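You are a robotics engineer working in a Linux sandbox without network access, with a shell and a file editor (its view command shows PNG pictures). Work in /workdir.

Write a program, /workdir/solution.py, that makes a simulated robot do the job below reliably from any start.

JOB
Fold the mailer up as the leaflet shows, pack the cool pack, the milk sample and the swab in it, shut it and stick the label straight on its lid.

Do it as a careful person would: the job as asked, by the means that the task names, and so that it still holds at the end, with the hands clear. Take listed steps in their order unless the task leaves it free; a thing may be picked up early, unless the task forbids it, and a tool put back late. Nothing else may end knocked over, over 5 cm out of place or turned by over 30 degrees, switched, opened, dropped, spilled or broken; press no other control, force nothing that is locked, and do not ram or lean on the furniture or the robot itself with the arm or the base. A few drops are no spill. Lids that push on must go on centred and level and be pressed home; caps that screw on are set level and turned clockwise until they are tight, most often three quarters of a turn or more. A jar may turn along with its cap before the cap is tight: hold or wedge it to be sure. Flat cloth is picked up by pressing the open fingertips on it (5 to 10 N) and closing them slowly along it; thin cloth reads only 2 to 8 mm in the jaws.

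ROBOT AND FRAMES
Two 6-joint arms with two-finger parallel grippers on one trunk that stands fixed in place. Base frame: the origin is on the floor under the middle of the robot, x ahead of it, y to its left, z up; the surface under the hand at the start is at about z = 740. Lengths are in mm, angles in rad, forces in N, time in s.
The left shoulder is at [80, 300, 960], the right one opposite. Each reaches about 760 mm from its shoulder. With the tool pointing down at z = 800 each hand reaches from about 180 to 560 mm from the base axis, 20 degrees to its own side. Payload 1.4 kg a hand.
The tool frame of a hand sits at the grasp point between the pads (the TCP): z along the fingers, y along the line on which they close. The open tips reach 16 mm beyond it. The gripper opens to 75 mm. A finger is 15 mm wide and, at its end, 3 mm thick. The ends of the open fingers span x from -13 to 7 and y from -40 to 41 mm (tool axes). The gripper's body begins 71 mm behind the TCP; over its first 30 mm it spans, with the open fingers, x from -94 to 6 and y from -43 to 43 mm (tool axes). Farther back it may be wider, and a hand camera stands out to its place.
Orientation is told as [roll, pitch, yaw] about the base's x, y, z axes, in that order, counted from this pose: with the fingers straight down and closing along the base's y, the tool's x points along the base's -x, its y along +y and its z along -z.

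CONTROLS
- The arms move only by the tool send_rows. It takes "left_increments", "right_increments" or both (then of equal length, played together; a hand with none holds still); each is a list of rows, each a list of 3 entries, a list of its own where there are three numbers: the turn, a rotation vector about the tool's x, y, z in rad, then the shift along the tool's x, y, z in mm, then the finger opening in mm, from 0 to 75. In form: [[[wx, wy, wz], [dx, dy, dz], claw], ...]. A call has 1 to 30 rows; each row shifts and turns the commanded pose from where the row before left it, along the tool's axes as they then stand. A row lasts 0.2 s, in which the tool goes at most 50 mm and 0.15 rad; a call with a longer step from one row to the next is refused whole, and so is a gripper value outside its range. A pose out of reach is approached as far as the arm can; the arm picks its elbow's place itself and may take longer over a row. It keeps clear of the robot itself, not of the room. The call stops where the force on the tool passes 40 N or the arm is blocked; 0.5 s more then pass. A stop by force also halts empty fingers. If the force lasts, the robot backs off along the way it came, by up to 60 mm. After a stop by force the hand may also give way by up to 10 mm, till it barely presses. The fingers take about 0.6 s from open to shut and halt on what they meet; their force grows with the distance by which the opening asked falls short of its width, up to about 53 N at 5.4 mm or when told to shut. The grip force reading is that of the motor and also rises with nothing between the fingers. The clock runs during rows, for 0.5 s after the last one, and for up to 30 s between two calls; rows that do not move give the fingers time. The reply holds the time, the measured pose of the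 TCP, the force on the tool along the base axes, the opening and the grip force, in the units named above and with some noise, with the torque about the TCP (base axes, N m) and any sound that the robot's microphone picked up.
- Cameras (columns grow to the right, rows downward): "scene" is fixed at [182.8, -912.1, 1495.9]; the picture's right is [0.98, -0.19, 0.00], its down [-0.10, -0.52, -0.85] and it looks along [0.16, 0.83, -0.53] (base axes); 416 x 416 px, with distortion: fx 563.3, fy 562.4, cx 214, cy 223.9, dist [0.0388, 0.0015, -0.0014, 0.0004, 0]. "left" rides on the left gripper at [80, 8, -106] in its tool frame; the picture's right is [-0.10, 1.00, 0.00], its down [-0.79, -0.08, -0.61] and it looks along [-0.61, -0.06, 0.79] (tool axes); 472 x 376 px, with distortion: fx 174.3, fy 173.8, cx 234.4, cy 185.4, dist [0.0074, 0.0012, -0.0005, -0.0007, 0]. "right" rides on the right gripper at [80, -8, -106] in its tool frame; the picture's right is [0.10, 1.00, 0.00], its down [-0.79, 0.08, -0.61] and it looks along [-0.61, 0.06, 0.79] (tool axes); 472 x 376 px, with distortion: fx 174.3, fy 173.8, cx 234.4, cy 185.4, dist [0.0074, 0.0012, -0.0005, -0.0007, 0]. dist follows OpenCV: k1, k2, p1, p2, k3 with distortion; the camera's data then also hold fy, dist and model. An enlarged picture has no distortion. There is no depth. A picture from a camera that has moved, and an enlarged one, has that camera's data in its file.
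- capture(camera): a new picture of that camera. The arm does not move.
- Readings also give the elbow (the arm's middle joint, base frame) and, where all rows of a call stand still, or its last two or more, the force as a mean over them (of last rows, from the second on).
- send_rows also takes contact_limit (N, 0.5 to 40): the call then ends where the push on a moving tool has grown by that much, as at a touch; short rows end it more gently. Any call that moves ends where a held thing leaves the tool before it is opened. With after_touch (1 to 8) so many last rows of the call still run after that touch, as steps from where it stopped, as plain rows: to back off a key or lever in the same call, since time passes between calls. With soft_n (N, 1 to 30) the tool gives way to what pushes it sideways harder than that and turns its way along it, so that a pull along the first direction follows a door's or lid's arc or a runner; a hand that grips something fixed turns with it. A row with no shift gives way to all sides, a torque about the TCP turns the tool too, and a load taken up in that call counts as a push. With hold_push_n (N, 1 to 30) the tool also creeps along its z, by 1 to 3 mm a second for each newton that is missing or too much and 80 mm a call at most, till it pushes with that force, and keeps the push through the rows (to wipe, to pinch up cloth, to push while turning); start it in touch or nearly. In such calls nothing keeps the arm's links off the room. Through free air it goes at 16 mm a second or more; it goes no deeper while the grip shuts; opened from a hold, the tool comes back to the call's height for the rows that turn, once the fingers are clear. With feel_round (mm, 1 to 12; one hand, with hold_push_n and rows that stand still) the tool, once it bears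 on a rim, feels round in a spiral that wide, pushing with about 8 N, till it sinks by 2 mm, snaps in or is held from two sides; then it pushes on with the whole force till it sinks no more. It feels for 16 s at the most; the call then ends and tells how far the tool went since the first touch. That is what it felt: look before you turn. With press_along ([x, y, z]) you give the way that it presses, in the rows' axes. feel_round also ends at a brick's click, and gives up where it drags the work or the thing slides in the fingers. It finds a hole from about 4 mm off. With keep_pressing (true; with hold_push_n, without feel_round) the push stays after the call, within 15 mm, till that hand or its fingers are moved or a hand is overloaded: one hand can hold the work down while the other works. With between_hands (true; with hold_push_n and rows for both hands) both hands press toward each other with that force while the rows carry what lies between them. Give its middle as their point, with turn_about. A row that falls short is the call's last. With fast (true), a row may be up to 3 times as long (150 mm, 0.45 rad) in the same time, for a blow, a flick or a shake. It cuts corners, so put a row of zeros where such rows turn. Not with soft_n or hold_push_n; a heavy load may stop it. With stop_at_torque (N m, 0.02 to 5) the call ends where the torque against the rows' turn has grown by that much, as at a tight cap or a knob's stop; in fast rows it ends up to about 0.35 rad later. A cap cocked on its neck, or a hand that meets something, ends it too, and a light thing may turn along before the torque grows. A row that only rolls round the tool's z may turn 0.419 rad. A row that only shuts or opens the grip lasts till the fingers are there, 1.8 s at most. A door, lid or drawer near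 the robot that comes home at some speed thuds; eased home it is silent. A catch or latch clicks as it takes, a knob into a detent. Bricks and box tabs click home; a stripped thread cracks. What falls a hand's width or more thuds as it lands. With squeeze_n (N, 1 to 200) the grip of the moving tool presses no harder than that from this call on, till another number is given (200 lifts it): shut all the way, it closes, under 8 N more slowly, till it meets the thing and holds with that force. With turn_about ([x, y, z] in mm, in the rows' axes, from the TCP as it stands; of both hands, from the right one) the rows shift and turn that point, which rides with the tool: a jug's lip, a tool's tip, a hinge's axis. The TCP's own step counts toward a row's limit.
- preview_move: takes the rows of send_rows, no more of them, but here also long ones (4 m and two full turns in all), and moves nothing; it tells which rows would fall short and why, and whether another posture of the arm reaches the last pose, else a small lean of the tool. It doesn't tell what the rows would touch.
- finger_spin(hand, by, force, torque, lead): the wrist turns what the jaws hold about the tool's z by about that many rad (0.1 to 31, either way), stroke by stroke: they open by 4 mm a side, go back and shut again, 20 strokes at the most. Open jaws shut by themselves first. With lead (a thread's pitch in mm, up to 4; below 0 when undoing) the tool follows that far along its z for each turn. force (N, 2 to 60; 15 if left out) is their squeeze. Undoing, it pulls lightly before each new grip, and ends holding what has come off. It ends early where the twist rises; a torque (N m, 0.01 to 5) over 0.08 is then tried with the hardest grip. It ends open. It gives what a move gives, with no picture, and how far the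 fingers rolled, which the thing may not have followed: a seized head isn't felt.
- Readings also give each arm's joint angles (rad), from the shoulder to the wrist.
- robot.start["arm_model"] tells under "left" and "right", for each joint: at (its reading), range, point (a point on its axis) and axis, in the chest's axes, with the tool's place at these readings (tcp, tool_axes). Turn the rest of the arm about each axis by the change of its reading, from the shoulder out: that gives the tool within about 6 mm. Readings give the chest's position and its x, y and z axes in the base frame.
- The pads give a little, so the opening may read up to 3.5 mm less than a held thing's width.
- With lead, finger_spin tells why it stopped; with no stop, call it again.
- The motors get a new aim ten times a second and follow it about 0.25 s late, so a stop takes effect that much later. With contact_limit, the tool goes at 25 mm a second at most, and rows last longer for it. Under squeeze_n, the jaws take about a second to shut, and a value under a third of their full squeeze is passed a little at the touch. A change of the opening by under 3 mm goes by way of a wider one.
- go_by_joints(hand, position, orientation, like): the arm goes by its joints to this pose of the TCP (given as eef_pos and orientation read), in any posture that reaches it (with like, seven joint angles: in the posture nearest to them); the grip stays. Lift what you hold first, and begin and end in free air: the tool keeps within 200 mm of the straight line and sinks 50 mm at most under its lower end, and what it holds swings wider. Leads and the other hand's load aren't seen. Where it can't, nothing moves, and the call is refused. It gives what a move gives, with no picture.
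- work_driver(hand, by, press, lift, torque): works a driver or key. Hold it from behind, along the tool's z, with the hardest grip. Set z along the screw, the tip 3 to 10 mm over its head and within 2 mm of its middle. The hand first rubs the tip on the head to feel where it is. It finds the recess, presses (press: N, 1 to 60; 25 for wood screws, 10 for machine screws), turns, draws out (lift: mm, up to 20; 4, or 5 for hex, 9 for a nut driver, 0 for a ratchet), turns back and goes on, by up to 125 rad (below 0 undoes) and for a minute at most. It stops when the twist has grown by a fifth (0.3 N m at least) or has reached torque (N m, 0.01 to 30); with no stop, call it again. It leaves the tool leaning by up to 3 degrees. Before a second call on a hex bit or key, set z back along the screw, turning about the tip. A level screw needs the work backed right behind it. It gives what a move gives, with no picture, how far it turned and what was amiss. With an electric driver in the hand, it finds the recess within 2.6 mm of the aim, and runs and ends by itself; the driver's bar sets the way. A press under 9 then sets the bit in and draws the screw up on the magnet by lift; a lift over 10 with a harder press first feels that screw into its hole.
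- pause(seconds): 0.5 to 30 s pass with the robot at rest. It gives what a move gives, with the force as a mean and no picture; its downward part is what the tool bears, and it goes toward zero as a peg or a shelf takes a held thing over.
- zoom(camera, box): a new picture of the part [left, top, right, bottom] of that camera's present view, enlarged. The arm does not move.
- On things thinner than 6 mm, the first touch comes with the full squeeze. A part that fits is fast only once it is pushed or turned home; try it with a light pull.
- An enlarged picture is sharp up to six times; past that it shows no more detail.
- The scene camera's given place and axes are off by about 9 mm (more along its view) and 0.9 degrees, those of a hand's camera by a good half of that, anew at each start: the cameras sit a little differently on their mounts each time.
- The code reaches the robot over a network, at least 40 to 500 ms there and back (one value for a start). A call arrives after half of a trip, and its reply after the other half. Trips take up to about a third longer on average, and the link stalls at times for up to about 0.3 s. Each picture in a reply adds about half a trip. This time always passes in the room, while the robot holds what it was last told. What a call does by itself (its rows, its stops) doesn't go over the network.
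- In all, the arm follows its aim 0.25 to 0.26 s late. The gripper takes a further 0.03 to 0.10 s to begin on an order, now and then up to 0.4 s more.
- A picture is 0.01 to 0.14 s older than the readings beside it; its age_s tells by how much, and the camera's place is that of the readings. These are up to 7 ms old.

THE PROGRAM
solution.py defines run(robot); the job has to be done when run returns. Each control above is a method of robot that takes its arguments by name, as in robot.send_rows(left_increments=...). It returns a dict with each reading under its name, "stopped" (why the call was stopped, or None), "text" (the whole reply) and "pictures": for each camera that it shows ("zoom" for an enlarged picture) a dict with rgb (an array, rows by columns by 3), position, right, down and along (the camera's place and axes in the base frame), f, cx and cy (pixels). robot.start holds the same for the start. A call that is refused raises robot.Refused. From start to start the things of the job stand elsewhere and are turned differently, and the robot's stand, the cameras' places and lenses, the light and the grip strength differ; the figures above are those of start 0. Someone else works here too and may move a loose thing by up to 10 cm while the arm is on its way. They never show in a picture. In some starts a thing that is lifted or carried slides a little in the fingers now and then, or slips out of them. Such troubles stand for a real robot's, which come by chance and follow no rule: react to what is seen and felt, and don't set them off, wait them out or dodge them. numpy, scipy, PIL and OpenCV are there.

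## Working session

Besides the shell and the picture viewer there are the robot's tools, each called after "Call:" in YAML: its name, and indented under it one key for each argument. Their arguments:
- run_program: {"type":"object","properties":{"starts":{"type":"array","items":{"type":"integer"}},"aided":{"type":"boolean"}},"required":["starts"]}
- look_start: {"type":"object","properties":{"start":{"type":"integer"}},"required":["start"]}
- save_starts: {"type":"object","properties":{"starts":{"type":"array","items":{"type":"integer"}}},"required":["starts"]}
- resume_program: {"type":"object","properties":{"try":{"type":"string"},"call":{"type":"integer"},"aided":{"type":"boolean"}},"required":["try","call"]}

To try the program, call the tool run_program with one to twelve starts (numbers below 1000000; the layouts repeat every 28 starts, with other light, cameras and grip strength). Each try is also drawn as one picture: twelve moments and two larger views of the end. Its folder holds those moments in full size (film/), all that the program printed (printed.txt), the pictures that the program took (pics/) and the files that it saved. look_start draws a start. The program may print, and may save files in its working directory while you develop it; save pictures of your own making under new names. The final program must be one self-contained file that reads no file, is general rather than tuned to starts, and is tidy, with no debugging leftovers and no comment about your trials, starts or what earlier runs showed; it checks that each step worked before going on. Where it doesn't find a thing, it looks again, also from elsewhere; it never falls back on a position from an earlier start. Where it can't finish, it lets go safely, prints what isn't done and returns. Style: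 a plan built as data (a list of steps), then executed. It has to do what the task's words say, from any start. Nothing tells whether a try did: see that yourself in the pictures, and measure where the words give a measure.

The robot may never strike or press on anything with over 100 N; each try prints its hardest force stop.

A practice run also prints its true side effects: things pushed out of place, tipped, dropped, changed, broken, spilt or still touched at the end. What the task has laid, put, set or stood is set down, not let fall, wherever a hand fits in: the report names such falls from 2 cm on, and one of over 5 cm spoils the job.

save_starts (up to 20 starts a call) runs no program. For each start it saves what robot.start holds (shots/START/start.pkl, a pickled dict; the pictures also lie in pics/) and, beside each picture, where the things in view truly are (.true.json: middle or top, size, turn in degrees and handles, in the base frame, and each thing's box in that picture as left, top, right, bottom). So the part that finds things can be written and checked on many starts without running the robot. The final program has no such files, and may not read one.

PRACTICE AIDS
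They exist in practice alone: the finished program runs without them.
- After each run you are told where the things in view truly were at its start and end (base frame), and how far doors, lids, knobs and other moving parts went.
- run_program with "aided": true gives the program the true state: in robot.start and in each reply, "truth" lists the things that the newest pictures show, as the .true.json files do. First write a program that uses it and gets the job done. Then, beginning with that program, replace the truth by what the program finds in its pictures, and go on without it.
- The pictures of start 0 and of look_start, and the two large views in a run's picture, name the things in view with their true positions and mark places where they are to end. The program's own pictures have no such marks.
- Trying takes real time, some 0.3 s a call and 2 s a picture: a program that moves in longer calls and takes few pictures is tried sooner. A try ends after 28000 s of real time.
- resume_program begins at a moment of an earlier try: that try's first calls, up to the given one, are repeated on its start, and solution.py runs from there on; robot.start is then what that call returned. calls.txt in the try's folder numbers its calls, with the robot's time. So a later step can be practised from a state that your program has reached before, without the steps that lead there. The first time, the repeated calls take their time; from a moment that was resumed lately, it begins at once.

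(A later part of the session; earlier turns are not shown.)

View /workdir/runs/070_start7/film.png

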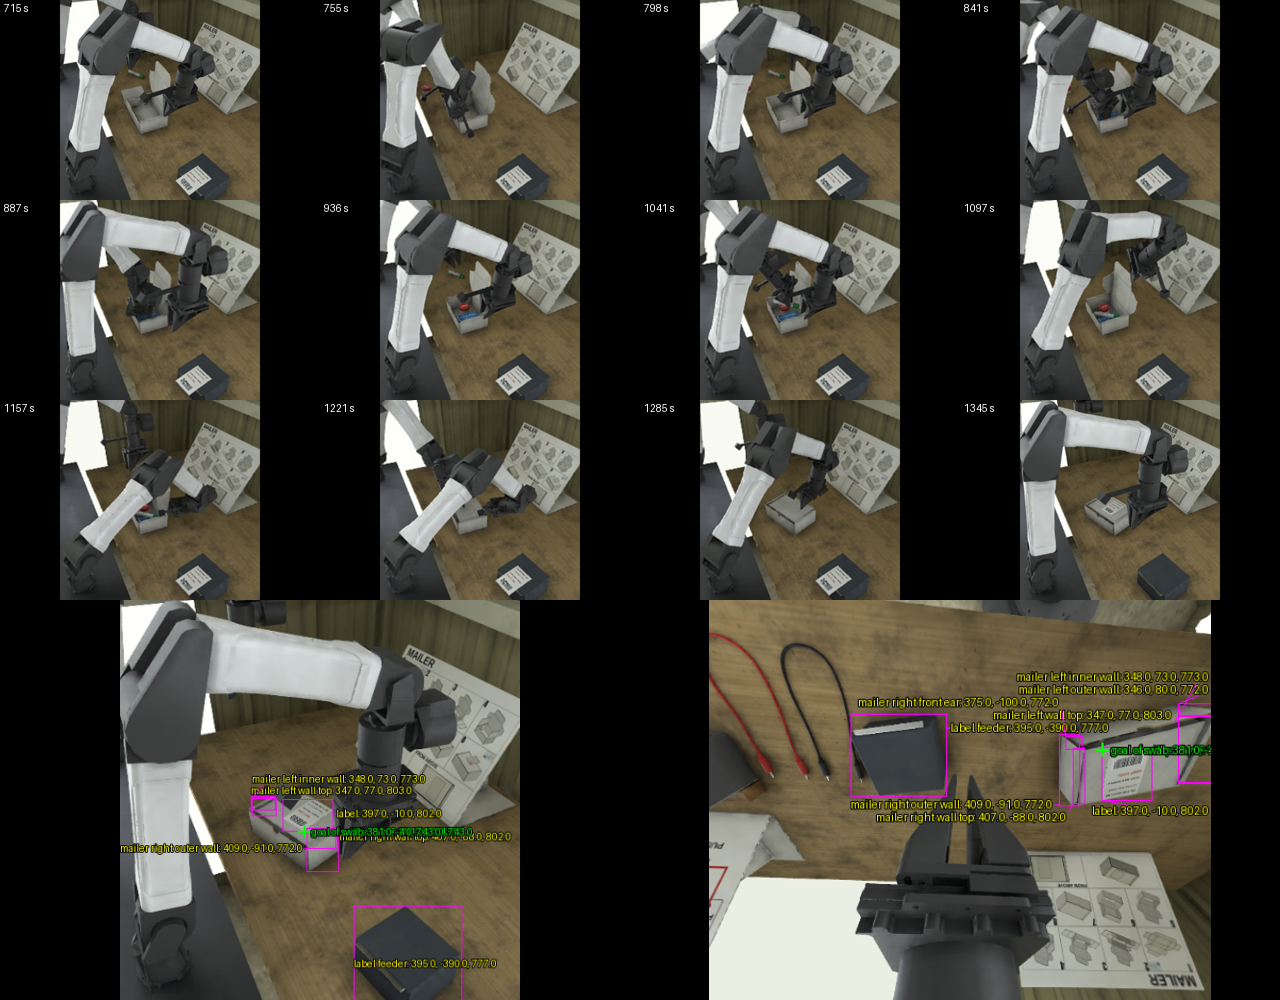

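```bash
cd /workdir && cat src/c_things.py src/e_vision.py
```

```text
# ---------------------------------------------------------------- the things to pack

class Mark(namedtuple("Mark", "colour height middle length width round outlined", defaults=[False, True])):
    """A coloured part of a thing, as seen from above; middle is along the thing's x."""

    def distance(self, points):
        """From the part's outline; below zero inside it."""
        corner = self.width / 2 if self.round else 2
        beyond = abs(points - (self.middle, 0)) - (self.length / 2, self.width / 2) + corner
        return np.linalg.norm(beyond.clip(0), axis=-1) + beyond.max(-1).clip(None, 0) - corner


class Item(namedtuple("Item", "length width height grip_height side_lean turns marks")):
    """An item's frame is under its middle, with x along its length."""

    def points(self):
        points = block(self.length, self.width, self.height, 7)
        if self.length == self.width:
            points[:, :2] *= np.minimum(1, self.width / 2 / (np.hypot(*points[:, :2].T) + 1e-9))[:, None]
        return points

    def grasps(self):
        """Poses of the fingertips on the item, each with a cost, the most natural first."""
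        grasps = []
        for yaw in self.turns:
            for back in range(-30, 41, 10):
                for side in np.arange(-self.side_lean, self.side_lean + 1, 8):
                    for along in (0, -10, 10) if self.length > self.width else (0,):
                        R = about(UP, yaw) @ stance(0, -back, side)
                        z = self.grip_height + self.width / 2 * abs(sin(side))
                        p = R[:, 2] * (z - self.height / 2) / R[2, 2] + about(UP, yaw) @ vec(along, 0, self.height / 2)
                        grasps.append((pose(p, R), abs(back) / 15 + abs(side) / 4 + abs(along) / 8))
        return sorted(grasps, key=lambda grasp: grasp[1])


ITEMS = {"cool pack": Item(96, 50, 20, 5, 8, (0, 180), [Mark("blue", 10, 0, 90, 53)]),
         "milk sample": Item(46, 46, 34, 12, 0, range(0, 360, 30), [Mark("red", 28, 0, 48, 48, True)]),
         "swab": Item(113, 20, 17, 3, 24, (0, 180),
                      [Mark("green", 8.5, 44, 28, 20), Mark("pale", 8.5, -14, 88, 18)])}
PACKED = {"cool pack": pose((4, -27, CARD)),
          "milk sample": pose((2, 34, CARD)),
          "swab": pose((0, -17, CARD + 20), about(UP, -45))}

# The label's frame is in its middle, with x along it, away from the end that overhangs the feeder.
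LABEL_MARKS = [Mark("pale", 0, 0, 90, 60), Mark("dark", 0, 74, 40, 100, outlined=False)]
LABEL_LEVEL = TABLE + 75
FEEDER = np.vstack([block(126, 120, 75) + (37, 0, -75), block(100, 70, 4)])

LEAFLET = lattice((0, -220, 0), (0, 220, 330), 14).reshape(-1, 3) @ about(V, 12).T
# ---------------------------------------------------------------- seeing

USUAL_TINT = vec(0.02, 0, -0.08)
TABLE_GRID = lattice((60, -640), (900, 640), 5)
MID_TABLE = lattice((250, -440, TABLE), (600, 440, TABLE), 10).reshape(-1, 3)


def ramp(values, low, high):
    return ((values - low) / (high - low)).clip(0, 1)


class View:
    """A picture, the place of its camera, and the parts of it that the robot hides.

    Colours are logarithms, counted from the tint that this camera gives the card, and
    from the brightness that this picture gives the table.
    """

    def __init__(self, picture, place, tint=USUAL_TINT, slack=1.0):
        self.place, self.eye, self.tint, self.slack = place, place[:3, 3], tint, slack
        self.focal = vec(picture["f"], picture.get("fy", picture["f"]))
        self.centre = vec(picture["cx"], picture["cy"])
        self.distortion = picture.get("dist", np.zeros(5))
        logs = cv2.GaussianBlur(np.log(picture["rgb"].astype(np.float32) + 8), (0, 0), 0.6) - np.float32(tint)
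        self.warmth = cv2.GaussianBlur(logs[..., 0] - logs[..., 2], (0, 0), 0.8)
        self.hidden = np.zeros(self.warmth.shape, np.uint8)
        wood = self.overhead(self.warmth, MID_TABLE)[0] > 0.25
        table = self.read(logs[..., 1], self.project(MID_TABLE[wood])) if wood.sum() > 9 else logs[..., 1] - 0.3
        self.red, self.green, self.blue = cv2.split(logs - np.median(table))

    def move_to(self, place):
        self.place, self.eye = place, place[:3, 3]

    def local(self, points):
        return (points - self.eye) @ self.place[:3, :3]

    def pixels(self, local):
        k1, k2, p1, p2, k3 = self.distortion
        x, y = np.moveaxis(local[..., :2] / local[..., 2:].clip(1), -1, 0)
        r = (x * x + y * y).clip(None, 4)
        radial = 1 + r * (k1 + r * (k2 + r * k3))
        bent = np.stack([x * radial + 2 * p1 * x * y + p2 * (r + 2 * x * x),
                         y * radial + 2 * p2 * x * y + p1 * (r + 2 * y * y)], -1)
        return bent * self.focal + self.centre

    def project(self, points):
        return self.pixels(self.local(points))

    def read(self, image, pixels):
        return map_coordinates(image, np.moveaxis(pixels[..., ::-1], -1, 0), order=1, mode="nearest")

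    def shows(self, pixels):
        inside = ((pixels > 2) & (pixels < np.subtract(self.hidden.shape[::-1], 3))).all(-1)
        column, row = np.moveaxis(np.where(inside[..., None], pixels, 0).astype(int), -1, 0)
        return inside & (self.hidden[row, column] == 0)

    def hide(self, points, radius):
        local = self.local(points)
        local = local[local[:, 2] > 2 * radius]
        for (x, y), far in zip(self.pixels(local).clip(-5000, 5000), local):
            size = radius * self.focal[0] * norm(far) / far[2] ** 2
            cv2.circle(self.hidden, (int(x), int(y)), int(min(size, 300)) + 1, 1, -1)

    def colour(self, name):
        """How much each pixel is of this colour, from 0 to 1."""
        if name == "red":
            return ramp(self.red - self.green, 0.3, 0.6)
        if name == "green":
            return ramp(self.green - self.red, 0.1, 0.4) * ramp(self.green - self.blue, 0.03, 0.13)
        if name == "blue":
            return ramp(-self.warmth, 0.25, 0.6)
        if name == "wood":
            return ramp(self.warmth, 0.12, 0.32) * (1 - self.colour("red"))
        grey = (1 - ramp(abs(self.warmth), 0.15, 0.32)) * (1 - self.colour("green"))
        return grey * (ramp(self.green, -0.15, 0.1) if name == "pale" else ramp(-self.green, -0.1, 0.15))

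    def tint_at(self, points):
        pixels = self.project(points)
        pixels = pixels[self.shows(pixels)]
        return self.tint + [np.median(self.read(layer - self.green, pixels)) for layer in (self.red, self.green, self.blue)]

    def overhead(self, image, points):
        """What the picture has at these points of the room, and which of them it shows."""
        pixels = self.project(points)
        shown = self.shows(pixels)
        return self.read(image, pixels) * shown, shown


def overhead(views, image_of, grid, height):
    """What the views have, on average, at a level grid of points."""
    points = np.insert(grid, 2, height, -1)
    values, shown = np.sum([view.overhead(image_of(view), points) for view in views], 0)
    return values / (shown + 0.01)


def best_match(grid, maps, template, size, yaws):
    """Where on the grid and how turned a template fits the maps best, and how well (1 at the most)."""
    step = grid[1, 0, 0] - grid[0, 0, 0]
    square = step * lattice((-(size // step),) * 2, (size // step,) * 2, 1)
    found = []
    for yaw in yaws:
        scores = np.min([cv2.filter2D(np.float32(layer), -1, np.float32(kernel / kernel.clip(0).sum()))
                         for layer, kernel in zip(maps, template(square @ about(UP, yaw)[:2, :2]))], 0)
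        found.append((scores.max(), *grid[np.unravel_index(scores.argmax(), scores.shape)], yaw))
    score, x, y, yaw = max(found)
    return on_table(x, y, yaw), score


def find_blank(views):
    def template(points):
        card = (panel_at(points) >= 0).astype(np.uint8)
        return [2.5 * card - 1.5 * cv2.dilate(card, np.ones((13, 13)))]

    card = overhead(views, lambda view: (view.colour("pale") - view.colour("wood")) / 2, TABLE_GRID, TABLE)
    return best_match(TABLE_GRID, [card], template, 330, range(-180, 180, 4))


def mark_template(mark, points, soft):
    """Above zero just inside the mark's outline, below zero just outside it."""
    depth = mark.distance(points) / soft
    return -depth * np.exp(-depth ** 2 / 2) if mark.outlined else 1.0 * (depth < 0)


def find_marks(view, marks, level, allowed):
    """Roughly where, on the allowed cells of the table, a thing with these coloured marks is."""
    maps = [allowed * overhead([view], lambda view: view.colour(mark.colour), TABLE_GRID, level + mark.height)
            for mark in marks]
    size = 20 + max(abs(mark.middle) + mark.length / 2 for mark in marks)
    place, score = best_match(TABLE_GRID, maps, lambda points: [mark_template(mark, points, 8) for mark in marks],
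                              size, [0] if marks[0].round else range(-180, 180, 10))
    return pose(UP * (level - TABLE)) @ place, score


def fit_marks(views, marks, place, steps=(6, 4, 2, 1)):
    """Moves a thing's place, by ever smaller steps, till its marks fit best.  Also tells how well."""
    images = {(view, mark): view.colour(mark.colour) for view in views for mark in marks}

    def scores(mark, places, step):
        points = lattice((-70, -70), (120, 70), max(step, 1.5)).reshape(-1, 2)
        points = points[abs(mark.distance(points)) < 3 * step]
        weights = mark_template(mark, points, 1.2 * step)
        points = (np.c_[points, np.tile((mark.height, 1), (len(points), 1))] @ places.swapaxes(1, 2))[..., :3]
        kept = [weights * view.shows(view.project(points[len(points) // 2])) for view in views]
        fit = sum(view.read(images[view, mark], view.project(points)) @ own for view, own in zip(views, kept))
        return fit / max(np.clip(kept, 0, None).sum(), weights.clip(0).sum() / 2)

    for step in steps:
        turns = 0 if marks[0].round else 2
        shifts = step * lattice((-2, -2, -turns), (2, 2, turns), 1).reshape(-1, 3)
        places = np.array([place @ pose((x, y, 0), about(UP, yaw)) for x, y, yaw in shifts])
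        place = places[sum(scores(mark, places, step) for mark in marks if mark.outlined).argmax()]
    return place, min(scores(mark, place[None], 4)[0] for mark in marks)


def find_leaflet(views):
    """The middle of the leaflet's foot."""
    def template(points):
        ahead, aside = np.moveaxis(points, -1, 0)
        return [((abs(aside) < 215) & (0 < ahead) & (ahead < 40)) * 2.0 - ((abs(aside) < 250) & (abs(ahead) < 40))]

    pale = overhead(views, lambda view: 0.5 - view.colour("wood"), TABLE_GRID, TABLE)
    return best_match(TABLE_GRID, [pale * (TABLE_GRID[..., 0] > 530)], template, 260, range(-6, 7, 2))[0]


def find_table_edge(views):
    """The x at which the table's wood begins."""
    def like_table(view):
        return view.colour("wood") * (1 - ramp(abs(view.green), 0.25, 0.5))

    rows = overhead(views, like_table, TABLE_GRID[:70, 40:-40], TABLE).mean(1)
    return TABLE_GRID[gaussian_filter1d(rows, 1.5, order=1).argmax(), 0, 0]


def edge_offsets(view, edges, reach):
    """How far across each edge, within reach mm, the picture has one, and the trust in it."""
    pixels = view.project(edges.point)
    step = view.project(edges.point + edges.across) - pixels
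    scale = np.linalg.norm(step, axis=1)[:, None]
    offsets = np.linspace(-1, 1, 33) * (reach + 1.5 / scale)
    profile = view.read(view.blue - 0.6 * view.warmth, pixels[:, None] + offsets[..., None] * step[:, None])
    fall = -gaussian_filter1d(profile, 1.2, axis=1, order=1)
    peak = np.maximum(fall, -0.6 * fall * ~edges.lone[:, None]).argmax(1)
    offset = offsets[np.arange(len(peak)), peak]
    inner, outer = (pixels + offset[:, None] * step + side * 2.5 * step / scale for side in (-1, 1))
    contrast = abs(view.read(view.blue, inner) - view.read(view.blue, outer))
    on_wood = view.read(view.warmth, outer + 1.5 * step / scale) > 0.22
    trust = np.where(on_wood, edges.lone, 0.3 * (contrast / 0.15 - 0.3).clip(0, 1))
    valid = (peak > 0) & (peak < 32) & (view.read(view.warmth, inner - step / scale) < 0.22) & view.shows(inner) & view.shows(outer)
    return offset, trust * valid * (view.local(edges.point)[:, 2] > 40), 1 / scale[:, 0]


def fit_mailer(box, views, spread, reaches=(9, 6, 4, 3, 2, 2)):
    """Fits the mailer's place and folds, and within their slack the cameras, to the edges seen.

    spread tells by how much each may be off: x, y and yaw, then each panel's fold.  Returns
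    the fitted mailer, what is left of the spread, and the number of edge points that agree.
    """
    spread = np.r_[spread, np.outer([view.slack for view in views], [0.22] * 3 + [0.9] * 3).ravel()] + 1e-4
    change, own = np.zeros(len(spread)), 3 + len(NAMES)
    for reach in reaches:
        frames, rows = box.frames(), []
        axes = np.array([F[:3, :3] @ cross(panel.out, UP) for F, panel in zip(frames, PANELS.values())])
        hinges = np.array([apply(F, panel.hinge) for F, panel in zip(frames, PANELS.values())])
        for number, view in enumerate(views):
            edges = box.edges(view.eye, frames)
            offset, trust, grain = edge_offsets(view, edges, reach)
            moment = np.radians(cross(edges.point, edges.across))
            J = np.zeros((len(offset), len(spread)))
            J[:, :2] = edges.across[:, :2]
            J[:, 2] = np.radians(cross(edges.point - box.place[:3, 3], edges.across)[:, 2])
            J[:, 3:own] = (moment @ axes.T - edges.across @ np.radians(cross(axes, hinges)).T) * box.MOVED_BY[edges.panel]
            J[:, own + 6 * number:][:, :6] = -np.c_[np.radians(cross(edges.point - view.eye, edges.across)), edges.across]
            rows.append((J, offset, trust, np.hypot(grain / 2, reach / 4)))
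        J, offset, trust, noise = map(np.concatenate, zip(*rows))
        move = np.zeros(len(spread))
        for scale in (3, 2, 1.5, 1.5):
            weight = trust / (1 + ((offset - J @ move) / noise / scale) ** 2) ** 2 / (2 * noise) ** 2
            information = J.T @ (J * weight[:, None]) + np.diag(spread ** -2)
            move = np.linalg.solve(information, J.T @ (weight * offset) - change * spread ** -2)
        change += move
        box = Mailer(on_table(*box.place[:2, 3] + move[:2], heading(box.place) + move[2]),
                     {name: box.angles[name] + turn for name, turn in zip(NAMES, move[3:own])})
        for view, shift in zip(views, move[own:].reshape(-1, 6)):
            view.move_to(pose(view.eye + shift[3:], about(shift[:3], 1) @ view.place[:3, :3]))
    left = np.sqrt(np.diag(np.linalg.inv(information)))[:own]
    return box, left, (trust * (abs(offset - J @ move) < 2 * noise)).sum()


def agreement(box, views, panels=NAMES):
    """How many points on the edges of these panels the views bear out, and how many they should."""
    frames, found, expected = box.frames(), 0, 0
    for view in views:
        edges = box.edges(view.eye, frames, panels)
        offset, trust, _ = edge_offsets(view, edges, 5)
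        found += trust @ np.exp(-(offset / 2.5) ** 2 / 2)
        expected += view.shows(view.project(edges.point)) @ np.where(edges.lone, 1, 0.15)
    return found, expected


def outline_fit(view, edges, motions, soft):
    """How well the mailer's outline fits a view after each of these motions of the mailer."""
    card, score = gaussian_filter(view.colour("pale") - view.colour("wood"), 2), 0
    for side in (-1, 1):
        points = (edges.point + soft * side * edges.across)[edges.lone][::2]
        pixels = view.project(points @ motions[:, :3, :3].swapaxes(1, 2) + motions[:, None, :3, 3])
        score = score - side * (view.read(card, pixels) * view.shows(pixels)).sum(1)
    return score


def seek_mailer(box, views, far, step):
    """Where within far mm the mailer's outline fits best."""
    shifts = lattice((-far, -far, -far / 4), (far, far, far / 4), 1)[::step, ::step, ::step // 2].reshape(-1, 3)
    places = np.tile(box.place, (len(shifts), 1, 1))
    places[:, :2, 3] += shifts[:, :2]
    places[:, :3, :3] = Rotation.from_rotvec(shifts[:, 2:] * UP, degrees=True).as_matrix() @ box.place[:3, :3]
    scores = sum(outline_fit(view, box.edges(view.eye), places @ inverse(box.place), step) for view in views)
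    return Mailer(places[scores.argmax()], box.angles)


def swivel_to_blank(view, box):
    """Turns a camera that may be off by some degrees till the blank's outline fits roughly."""
    turns = np.tile(np.eye(4), (1089, 1, 1))
    turns[:, :3, :3] = Rotation.from_rotvec(1.6 * lattice((-5, -5, -4), (5, 5, 4), 1).reshape(-1, 3), degrees=True).as_matrix()
    scores = outline_fit(view, box.edges(view.eye), view.place @ turns @ inverse(view.place), 7)
    view.move_to(view.place @ inverse(turns[scores.argmax()]))


FINGERTIPS = np.array([(4.6, -39.75, 15.5), (4.6, 39.75, 15.5)])


def find_fingertips(view, mount):
    """The pixels of the two open fingertips, seen against card."""
    grey, tips = view.green, []
    for x, y in view.pixels(apply(inverse(mount), FINGERTIPS)).astype(int):
        left, top = max(x - 45, 0), max(y - 60, 0)
        patch = grey[top:y + 100, left:x + 45]
        dark = patch < (np.median(patch[:20]) + np.percentile(patch[-30:], 25)) / 2
        _, parts = cv2.connectedComponents(cv2.morphologyEx(dark.astype(np.uint8), cv2.MORPH_OPEN, np.ones((5, 5))))
        rows, columns = np.nonzero(parts == np.bincount(parts[-1], minlength=2)[1:].argmax() + 1)
        if not len(rows) or rows.min() < 10:
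            raise Trouble("the fingertips don't stand out")
        tips.append((left + columns[rows < rows.min() + 5].mean(), top + rows.min() - 0.5))
    return np.array(tips)


def calibrate(place, sightings, tips):
    """Finds each arm's faults, and the blank's place.

    sightings: (arm, joint readings, camera's pose in the blank's frame); tips: arm -> (view, pixels).
    Returns the blank's place, and by how many mm each sighting is off.
    """
    arms = list({arm: None for arm, _, _ in sightings})
    weights = [arm.weight(q) for arm, q, _ in sightings]
    known = {}

    def unpack(x):
        blank = on_table(*place[:2, 3] + 30 * x[:2], heading(place) + 5 * x[2])
        return blank, dict(zip(arms, FAULTS_USUAL + FAULTS_SPREAD * x[3:].reshape(len(arms), -1)))

    def cameras(arm, faults):
        key = arm, faults.tobytes()
        if key not in known:
            known[key] = [arm.camera(q, faults, weight) for (own, q, _), weight in zip(sightings, weights) if own is arm]
        return known[key]

    seen = np.array([camera for arm in arms for own, _, camera in sightings if own is arm])

    def misfits(x):
        blank, faults = unpack(x)
        off = np.linalg.inv(blank @ seen) @ np.concatenate([cameras(arm, faults[arm]) for arm in arms])
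        turn = np.c_[off[:, 2, 1], off[:, 0, 2], off[:, 1, 0]]
        aside = off[:, :3, 3] + cross(turn, vec(0, -110, 240))
        return np.c_[turn / 0.003, aside / 0.6]

    def residuals(x):
        faults = unpack(x)[1]
        at_tips = [view.pixels(apply(inverse(arm.mount @ twist(faults[arm][6:12])), FINGERTIPS)) - pixels
                   for arm, (view, pixels) in tips.items()]
        return np.r_[misfits(x).ravel(), np.ravel(at_tips) / 0.7, x]

    x = np.zeros(3 + 24 * len(arms))
    for loss in ("soft_l1", "cauchy"):
        x = least_squares(residuals, x, loss=loss, f_scale=2, ftol=1e-3, max_nfev=15).x
    blank, faults = unpack(x)
    for arm in arms:
        arm.faults = faults[arm]
    return blank, np.linalg.norm(misfits(x)[:, 3:], axis=1) * 0.6
```

```bash
cd /workdir && cat src/b_arm.py src/d_rig.py
```

```text
# ---------------------------------------------------------------- the arms

FOREARM, FOREARM_BEND = np.hypot(245, 60), np.arctan2(60, 245)
JOINT_LOW = vec(-2.583, -1.536, 0.45, -1.536, 0.035, -2.059)
JOINT_HIGH = vec(3.019, 2.059, 3.054, 1.536, 3.107, 2.059)
JOINT_STIFFNESS = vec(300, 300, 300, 13, 13, 11)
MOST_GIVE = 45   # an arm that trails its command by much more counts as blocked
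JOINT_PLAY = vec(3, 4, 5, 6, 5, 6)
LINK_RADII = np.r_[[34] * 9, 52, [38] * 3, [36] * 3, [39] * 3]
TCP_TO_TIP = pose((0, 0, 16))
CAMERA_PLACE = vec(91, -8, -135)
NO_POINTS = np.zeros((0, 3))


def off_beam(points):
    """Distance from the cross beam that carries the arms; below zero inside it."""
    ahead, beyond = points[:, 0] - 165, abs(points[:, 2] - 827) - 40
    return np.hypot(ahead.clip(0), beyond.clip(0)) + np.maximum(ahead, beyond).clip(None, 0)


def finger_points(side, step):
    """One shut finger, seen from the fingertips."""
    sections = [(0, -5, 2.5), (-16, -19, 5), (-24, -25, 6.5), (-46, -43, 16), (-68, -94, 25),
                (-76, -94, 25)]
    return sleeve([(z, x, min(6, 5 - z / 16), 0, y * side) for z, x, y in sections], step)


class Arm:
    """Kinematics of one arm, what it was last told, and where that truly puts its fingertips."""

    FINGERS = {(side, fine): finger_points(side, 2 if fine else 11)
               for side in (1, -1) for fine in (True, False)}

    def __init__(self, name):
        self.name, self.side = name, 1 if name == "left" else -1
        self.faults = FAULTS_USUAL.copy()
        self.sent = self.aim = self.mount = None
        self.push, self.grip = NONE, 75.0
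        self.engaged = self.astray = False
        x, y, z = CAMERA_PLACE * (1, self.side, 1)
        self.body = np.vstack([
            sleeve([(-76, -94, 6, -43, 43), (-98, -94, 6, -43, 43)], 15),
            sleeve([(-98, -72, -16, -28, 28), (-205, -72, -16, -28, 28)], 15),
            block(36, 32, 36, 18) + (x, y, z - 18), spaced((-16, y, z), (x, y, z), 9)])
        self.load = NO_POINTS

    def chain(self, q):
        """Tool pose, joint points and joint axes at these joint angles."""
        s = self.side
        R1 = rot(UP * -s * q[0])
        R2, R3, R4 = (R1 @ rot(V * a) for a in np.cumsum(q[1:4]))
        R6 = R4 @ rot(U * -s * (q[4] - np.pi / 2)) @ rot(UP * -s * q[5])
        points = np.cumsum([(60, 300 * s, 960), 20 * R1[:, 0], 264 * R2[:, 2],
                            R3 @ (-60, 0, 245), 74 * R4[:, 2], NONE], 0)
        axes = np.array([-s * UP, R1[:, 1], R1[:, 1], R1[:, 1], -s * R4[:, 0], -s * R6[:, 2]])
        return pose(points[5] + R6 @ (44, 0, 166.3), R6), points, axes

    def joints(self, M):
        """Joint angles for a tool pose; out of reach, the elbow comes out overstretched."""
        s, x, z = self.side, M[:3, 0], M[:3, 2]
        wrist = M[:3, 3] - 166.3 * z - 44 * x - (60, 300 * s, 960)
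        out = unit(wrist * (1, 1, 0))
        pitch = np.arctan2(z @ out, z[2]) % (2 * np.pi)
        r, h = wrist @ out - 20 - 74 * np.sin(pitch), wrist[2] - 74 * np.cos(pitch)
        stretch = (r * r + h * h - 264 ** 2 - FOREARM ** 2) / (528 * FOREARM)
        elbow = np.arccos(min(max(stretch, -1), 0.99)) - 7 * min(max(stretch - 0.99, 0), 0.2)
        shoulder = np.arctan2(r, h) - np.arctan2(FOREARM * np.sin(elbow), 264 + FOREARM * np.cos(elbow))
        x0 = np.cos(pitch) * out - np.sin(pitch) * UP
        return vec(-s * np.arctan2(out[1], out[0]), shoulder, elbow + FOREARM_BEND,
                   pitch - shoulder - elbow - FOREARM_BEND,
                   np.pi / 2 + s * np.arcsin(z[1] * out[0] - z[0] * out[1]),
                   -s * np.arctan2(x @ cross(z, x0), x @ x0))

    def slack(self, q, grip):
        """How far a posture is from each joint's limits, in degrees, and from the beam, in mm."""
        M, points, _ = self.chain(q)
        hand = off_beam(apply(M @ TCP_TO_TIP, self.hand(grip))).min()
        return np.r_[np.degrees(q - JOINT_LOW), np.degrees(JOINT_HIGH - q), hand, off_beam(points[4:5]) - 32]

    def reaches(self, tip, margin, grip=0):
        return self.slack(self.posture(tip), grip).min() > margin

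    def weight(self, q):
        """Torque of the arm's own weight on each joint."""
        M, points, axes = self.chain(q)
        places = np.vstack([(points[1:4] + points[2:5]) / 2, points[4] + np.outer((20, 90), M[:3, 2])])
        moments = (places - points[:, None]) * vec(1.2, 0.9, 0.45, 0.4, 0.6)[:, None] * 9.81e-3
        moments = (moments * (np.arange(1, 6) >= np.arange(6)[:, None])[..., None]).sum(1)
        return moments[:, 0] * axes[:, 1] - moments[:, 1] * axes[:, 0]

    def true_tool(self, q, faults=None, weight=None):
        """Where the tool truly is when the joints read q."""
        faults = self.faults if faults is None else faults
        weight = self.weight(q) if weight is None else weight
        stand = pose((300, 0, 800)) @ twist(faults[18:24]) @ pose((-300, 0, -800))
        return stand @ self.chain(q + faults[:6] + faults[12:18] * weight)[0]

    def true_tip(self, read):
        return self.tip_at(self.joints(read))

    def levers(self, q):
        """Joint torque for each newton at the fingertips."""
        M, points, axes = self.chain(q)
        return cross(axes, (apply(M, (0, 0, 16)) - points) / 1000)

    def tip_at(self, q):
        return self.true_tool(q) @ TCP_TO_TIP

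    def camera(self, q, faults=None, weight=None):
        """Where the hand's camera truly is when the joints read q."""
        faults = self.faults if faults is None else faults
        return self.true_tool(q, faults, weight) @ self.mount @ twist(faults[6:12])

    def sighting(self, target, R, distance):
        """The fingertips' pose from which the camera has target in the part of its view that is free."""
        eye = (inverse(TCP_TO_TIP) @ self.mount)[:3, 3]
        return pose(target - R @ (eye + distance * vec(-sin(14), 0, cos(14))), R)

    def posture(self, tip):
        """The joint readings at which the fingertips truly are at tip."""
        q = self.joints(tip @ inverse(TCP_TO_TIP))
        for _ in range(3):
            q = self.joints(tip @ inverse(self.tip_at(q)) @ self.chain(q)[0])
        return q

    def command(self, tip, grip, push):
        """The pose to ask for, so that the soft arm holds its tips at tip while pushing.

        Near the arm's limits the hand leans about its tips by as little as it has to.
        """
        def loaded(lean):
            q = self.posture(tip @ pose(R=about(lean, 1)))
            give = self.levers(q) @ push / JOINT_STIFFNESS
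            return q + give * MOST_GIVE / max(1000 * norm(give @ self.levers(q)), MOST_GIVE)

        def strain(lean):
            return np.r_[lean, 10 * (self.slack(loaded(lean), grip) - 4).clip(None, 0)]

        q = loaded(NONE)
        if self.slack(q, grip).min() < 4:
            lean = least_squares(strain, NONE, ftol=1e-3, max_nfev=12).x
            q = loaded(lean)
            if norm(lean) > 16 or self.slack(q, grip).min() < 1:
                raise NoRoute(f"the {self.name} hand can't reach {tip[:3, 3].round()}")
        return self.chain(q)[0]

    def felt(self, read):
        """The push at the fingertips, told by how far the joints have given way."""
        q = self.joints(read)
        give = self.levers(q) / (JOINT_STIFFNESS * JOINT_PLAY)[:, None]
        return np.linalg.lstsq(give, (self.joints(self.sent) - q) / JOINT_PLAY, rcond=None)[0]

    def fingers(self, grip, fine=False):
        return np.vstack([self.FINGERS[side, fine] + V * side * grip / 2 for side in (1, -1)])

    def hand(self, grip):
        return np.vstack([self.fingers(grip), self.body, self.load])

    def links(self, tip):
        """Points along the middle of the forearm, the wrist and the wrist's motor."""
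        _, points, axes = self.chain(self.joints(tip @ inverse(TCP_TO_TIP)))
        return np.vstack([np.linspace(points[2], points[3], 9), np.linspace(points[3], points[4], 4),
                          points[4] + np.outer((22, 44, 66), axes[4] * self.side),
                          points[4] + np.outer((25, 50, 75), tip[:3, 2])])

    def gap(self, tip, grip, tree):
        """Distance from the hand and forearm to the nearest point of the tree."""
        to_hand = tree.query(apply(tip, self.hand(grip)), distance_upper_bound=40)[0]
        to_links = tree.query(self.links(tip), distance_upper_bound=80)[0] - 38
        return min(to_hand.min(), to_links.min(), 40)

    def link_gap(self, tip, others):
        """Distance between this arm's links and the other arm's."""
        between = np.linalg.norm(self.links(tip)[:, None] - others, axis=2)
        return (between - LINK_RADII - LINK_RADII[:, None]).min()

    def outline(self, tip, grip):
        """Points on the hand and forearm, as an obstacle for the other arm."""
        round_links = self.links(tip)[:, None] + 36 * np.vstack([np.eye(3), -np.eye(3)])
        return np.vstack([apply(tip, self.hand(grip)), round_links.reshape(-1, 3)])


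# What an arm's readings are off by: joint offsets, camera mount, sag under weight, stand.
FAULTS_USUAL = np.r_[np.zeros(12), 0, 0.001, 0, 0.011, 0, 0, np.zeros(6)]
FAULTS_SPREAD = np.r_[[0.05] * 6, [0.007] * 3, 4, 4, 8,
                      0.001, 0.002, 0.003, 0.008, 0.005, 0.001, [0.005] * 3, [8] * 3]


# ---------------------------------------------------------------- moving

# A waypoint of the fingertips; what is left out stays as it was.
At = namedtuple("At", "p R grip push", defaults=(None,) * 4)
# One row of a move: the pose asked for, the fingertips' aim, the opening and the push.
Order = namedtuple("Order", "sent aim grip push")

HAND_GAP, LINK_GAP, THING_GAP = 18, 22, 14


def row_between(A, B, grip):
    change = inverse(A) @ B
    return [rotvec_of(change[:3, :3]).tolist(), change[:3, 3].tolist(), float(grip)]


def rows_needed(A, B, shift, turn):
    return max(norm(B[:3, 3] - A[:3, 3]) / shift, norm(rotvec_of(A[:3, :3].T @ B[:3, :3])) / turn)


def camera_place(picture):
    axes = np.array([picture["right"], picture["down"], picture["along"]]).T
    return pose(picture["position"], Rotation.from_matrix(axes).as_matrix())


class Rig:
    """Moves the fingertips along waypoints, and finds free routes between them."""

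    def __init__(self, robot):
        self.robot, self.reading, self.clicks = robot, robot.start, 0
        self.left, self.right = Arm("left"), Arm("right")
        self.arm = {1: self.left, -1: self.right}
        self.lens = robot.start["pictures"]
        for arm in self.arm.values():
            arm.mount = inverse(self.read(arm)) @ camera_place(self.lens[arm.name])
            self.take_stock(arm)

    def call(self, name, **arguments):
        try:
            reply = getattr(self.robot, name)(**arguments)
        except self.robot.Refused as refusal:
            raise Trouble(f"{name} was refused: {refusal}")
        if "left_eef_pos" in reply:
            self.reading = reply
            self.clicks += str(reply.get("heard", "")).count("click")
        return reply

    def picture(self, camera, box=None):
        if box is None:
            return self.call("capture", camera=camera)["pictures"][camera]
        return self.call("zoom", camera=camera, box=[int(side) for side in box])["pictures"]["zoom"]

    def read(self, arm):
        turn = Rotation.from_euler("xyz", self.reading[arm.name + "_orientation"])
        return pose(self.reading[arm.name + "_eef_pos"], turn.as_matrix() @ FINGERS_DOWN)

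    def tip(self, arm):
        return arm.tip_at(arm.joints(self.read(arm)))

    def felt(self, arm):
        return arm.felt(self.read(arm))

    def width(self, arm):
        return self.reading[arm.name + "_gripper_width"]

    def take_stock(self, arm):
        arm.sent, arm.aim, arm.push = self.read(arm), self.tip(arm), NONE

    def rein_in(self, arm):
        """After a stop it isn't known exactly what an arm was last told; this tells it anew."""
        self.take_stock(arm)
        with suppress(Trouble):
            self.call("go_by_joints", hand=arm.name, position=list(self.reading[arm.name + "_eef_pos"]),
                      orientation=list(self.reading[arm.name + "_orientation"]))
            arm.astray = False

    def wait(self, seconds):
        self.call("pause", seconds=seconds)

    def move(self, paths, frame=np.eye(4), step=30, **options):
        """Plays each arm's waypoints (given in frame) together, step mm in a row at most."""
        now, orders = {arm: (arm.aim, arm.grip, arm.push) for arm in paths}, []
        for i in range(max(map(len, paths.values()))):
            then, count = {}, 1
            for arm, (tip, grip, push) in now.items():
                at = paths[arm][min(i, len(paths[arm]) - 1)]
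                then[arm] = (pose(tip[:3, 3] if at.p is None else apply(frame, at.p),
                                  tip[:3, :3] if at.R is None else frame[:3, :3] @ at.R),
                             grip if at.grip is None else at.grip,
                             push if at.push is None else frame[:3, :3] @ at.push)
                count = max(count, rows_needed(tip, then[arm][0], step, 0.12), norm(then[arm][2] - push) / 3)
            for t in np.linspace(0, 1, int(np.ceil(count - 1e-6)) + 1)[1:]:
                orders.append({})
                for arm in paths:
                    (A, g0, f0), (B, g1, f1) = now[arm], then[arm]
                    state = blend(A, B, t), g0 + (g1 - g0) * t, f0 + (f1 - f0) * t
                    orders[-1][arm] = Order(arm.command(*state), *state)
            now = then
        self.play(orders, options)

    def play(self, orders, options):
        """Sends the orders as rows.  A stop makes both arms forget what they were told."""
        while orders:
            rows, played = {arm.name + "_increments": [] for arm in orders[0]}, []
            while orders and len(played) < 30:
                need = max(rows_needed(arm.sent, order.sent, 49, 0.145) for arm, order in orders[0].items())
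                for arm, order in orders[0].items():
                    sent = blend(arm.sent, order.sent, 1 / max(np.ceil(need), 1))
                    rows[arm.name + "_increments"].append(row_between(arm.sent, sent, order.grip))
                    arm.sent, arm.aim, arm.grip, arm.push = order._replace(sent=sent)
                played.append(orders[0] if need > 1 else orders.pop(0))
            reply = self.call("send_rows", **rows, **options)
            stopped = reply["stopped"] or ("out of reach" if "out of reach" in reply["text"] else "")
            if stopped:
                idle = {arm: Order(arm.sent, arm.aim, arm.grip, arm.push) for arm in self.arm.values()}
                for arm in self.arm.values():
                    arm.astray = True
                    if reply["stopped"] or f"{arm.name} hand out of reach" in reply["text"]:
                        self.take_stock(arm)
                if "left the tool" not in stopped:
                    raise Trouble(f"a move ended early ({stopped})")
                done = int(re.search(r"row (\d+)", reply["text"])[1])
                orders = [idle | order for order in played[min(done, len(played) - 1):] + orders]

    def beside(self, arm):
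        partner = self.arm[-arm.side]
        return cKDTree(partner.outline(partner.aim, partner.grip)), partner.links(partner.aim)

    def crowded(self, arm, tip, grip):
        """Whether the other arm is near this pose."""
        other, links = self.beside(arm)
        return arm.gap(tip, grip, other) < 40 or arm.link_gap(tip, links) < 55

    def allowed(self, arm, route):
        """Whether the robot itself would follow the route."""
        route = route[::-1][::len(route) // 30 + 1][::-1]
        sent = [arm.sent] + [arm.command(M, arm.grip, NONE) for M in route]
        rows = [row_between(A, B, arm.grip) for A, B in zip(sent, sent[1:])]
        return "fall short" not in self.call("preview_move", **{arm.name + "_increments": rows})["text"]

    def route(self, arm, goal, grip, things, gap=THING_GAP):
        """A short route that is nowhere tighter than it has to be at its own ends.

        It leaves and arrives in a straight line, and goes by the joints in between.
        """
        things, (other, links) = cKDTree(things), self.beside(arm)
        start, goal = (arm.tip_at(arm.joints(arm.command(end, grip, NONE))) for end in (arm.aim, goal))
        grip = max(grip, arm.grip)

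        def room(tip):
            hand = apply(tip, arm.hand(grip))
            return vec(arm.gap(tip, grip, other) - HAND_GAP, arm.link_gap(tip, links) - LINK_GAP,
                       arm.gap(tip, grip, things) - gap, hand[:, 2].min() - TABLE - gap, off_beam(hand).min() - 20)

        def sidings(end, count):
            """Straight ways from an end that lose no room, each with its last posture."""
            least, found = room(end).clip(None, 0) - 2.5, [([end], arm.posture(end))]
            toward = unit((vec(60, 300 * arm.side, 0) - end[:3, 3]) * (1, 1, 0))
            for way in (UP, -end[:3, 2], unit(UP + toward), unit(UP + V * arm.side), unit(UP - U),
                        unit(UP + U), V * arm.side)[:count]:
                line = [end]
                for far in (5, 11, 19, 32, 48, 66, 86, 108, 130, 150):
                    line = line + [pose(way * far) @ end]
                    if (room(line[-1]) < least).any():
                        break
                    if far in (32, 66, 108, 150) and arm.reaches(line[-1], 2, grip):
                        found.append((line, arm.posture(line[-1])))
            return [(line, q) for line, q in found if room(line[-1]).min() > -3] or found

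        def distance(a, b):
            return norm((a - b) * (450, 450, 350, 230, 180, 130))

        def swing(a, b):
            return np.linspace(a, b, 2 + int(distance(a, b) / 20))[1:]

        def length(line):
            return norm(line[-1][:3, 3] - line[0][:3, 3])

        def proposals(count, spreads):
            leaving, arriving, found = sidings(start, count), sidings(goal, count), {}
            for spread in spreads:
                (out, a), (back, b) = (ways[chance.integers(len(ways))] for ways in (leaving, arriving))
                via = a + (b - a) * chance.random(6) + chance.normal(0, spread, 6) if spread else (a + b) / 2
                via = np.clip(via, JOINT_LOW + 0.1, JOINT_HIGH - 0.1)
                found[round(length(out) + length(back) + distance(a, via) + distance(via, b), 3)] = out, a, via, b, back
            return [found[cost] for cost in sorted(found)]

        chance, wide = np.random.default_rng(0), np.repeat([0, 0.15, 0.3, 0.5], 200)
        for count, spreads, slack in ((0, [0], 3), (1, [0] * 80, 3), (7, wide, 3), (7, wide, 8)):
            refused = 0
            for out, a, via, b, back in proposals(count, spreads):
                postures = np.vstack([swing(a, via), swing(via, b)])
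                least = np.minimum(room(out[-1]), room(back[-1])).clip(None, 0) - slack
                if (count > 1 or least.min() > -7) and all((room(arm.tip_at(q)) > least).all() for q in chance.permutation(postures)):
                    route = out[2::2] + [arm.tip_at(q) for q in postures[-3::-2][::-1]] + back[::-2]
                    if self.allowed(arm, route):
                        return route
                    if (refused := refused + 1) > 7:
                        break
        raise NoRoute(f"no free route for the {arm.name} hand")

    def travel(self, arm, goal, grip, things, gap=THING_GAP):
        if arm.astray:
            self.rein_in(arm)
        route = self.route(arm, goal, grip, things, gap)
        self.move({arm: [At(M[:3, 3], M[:3, :3], grip, NONE) for M in route]}, step=44)
```

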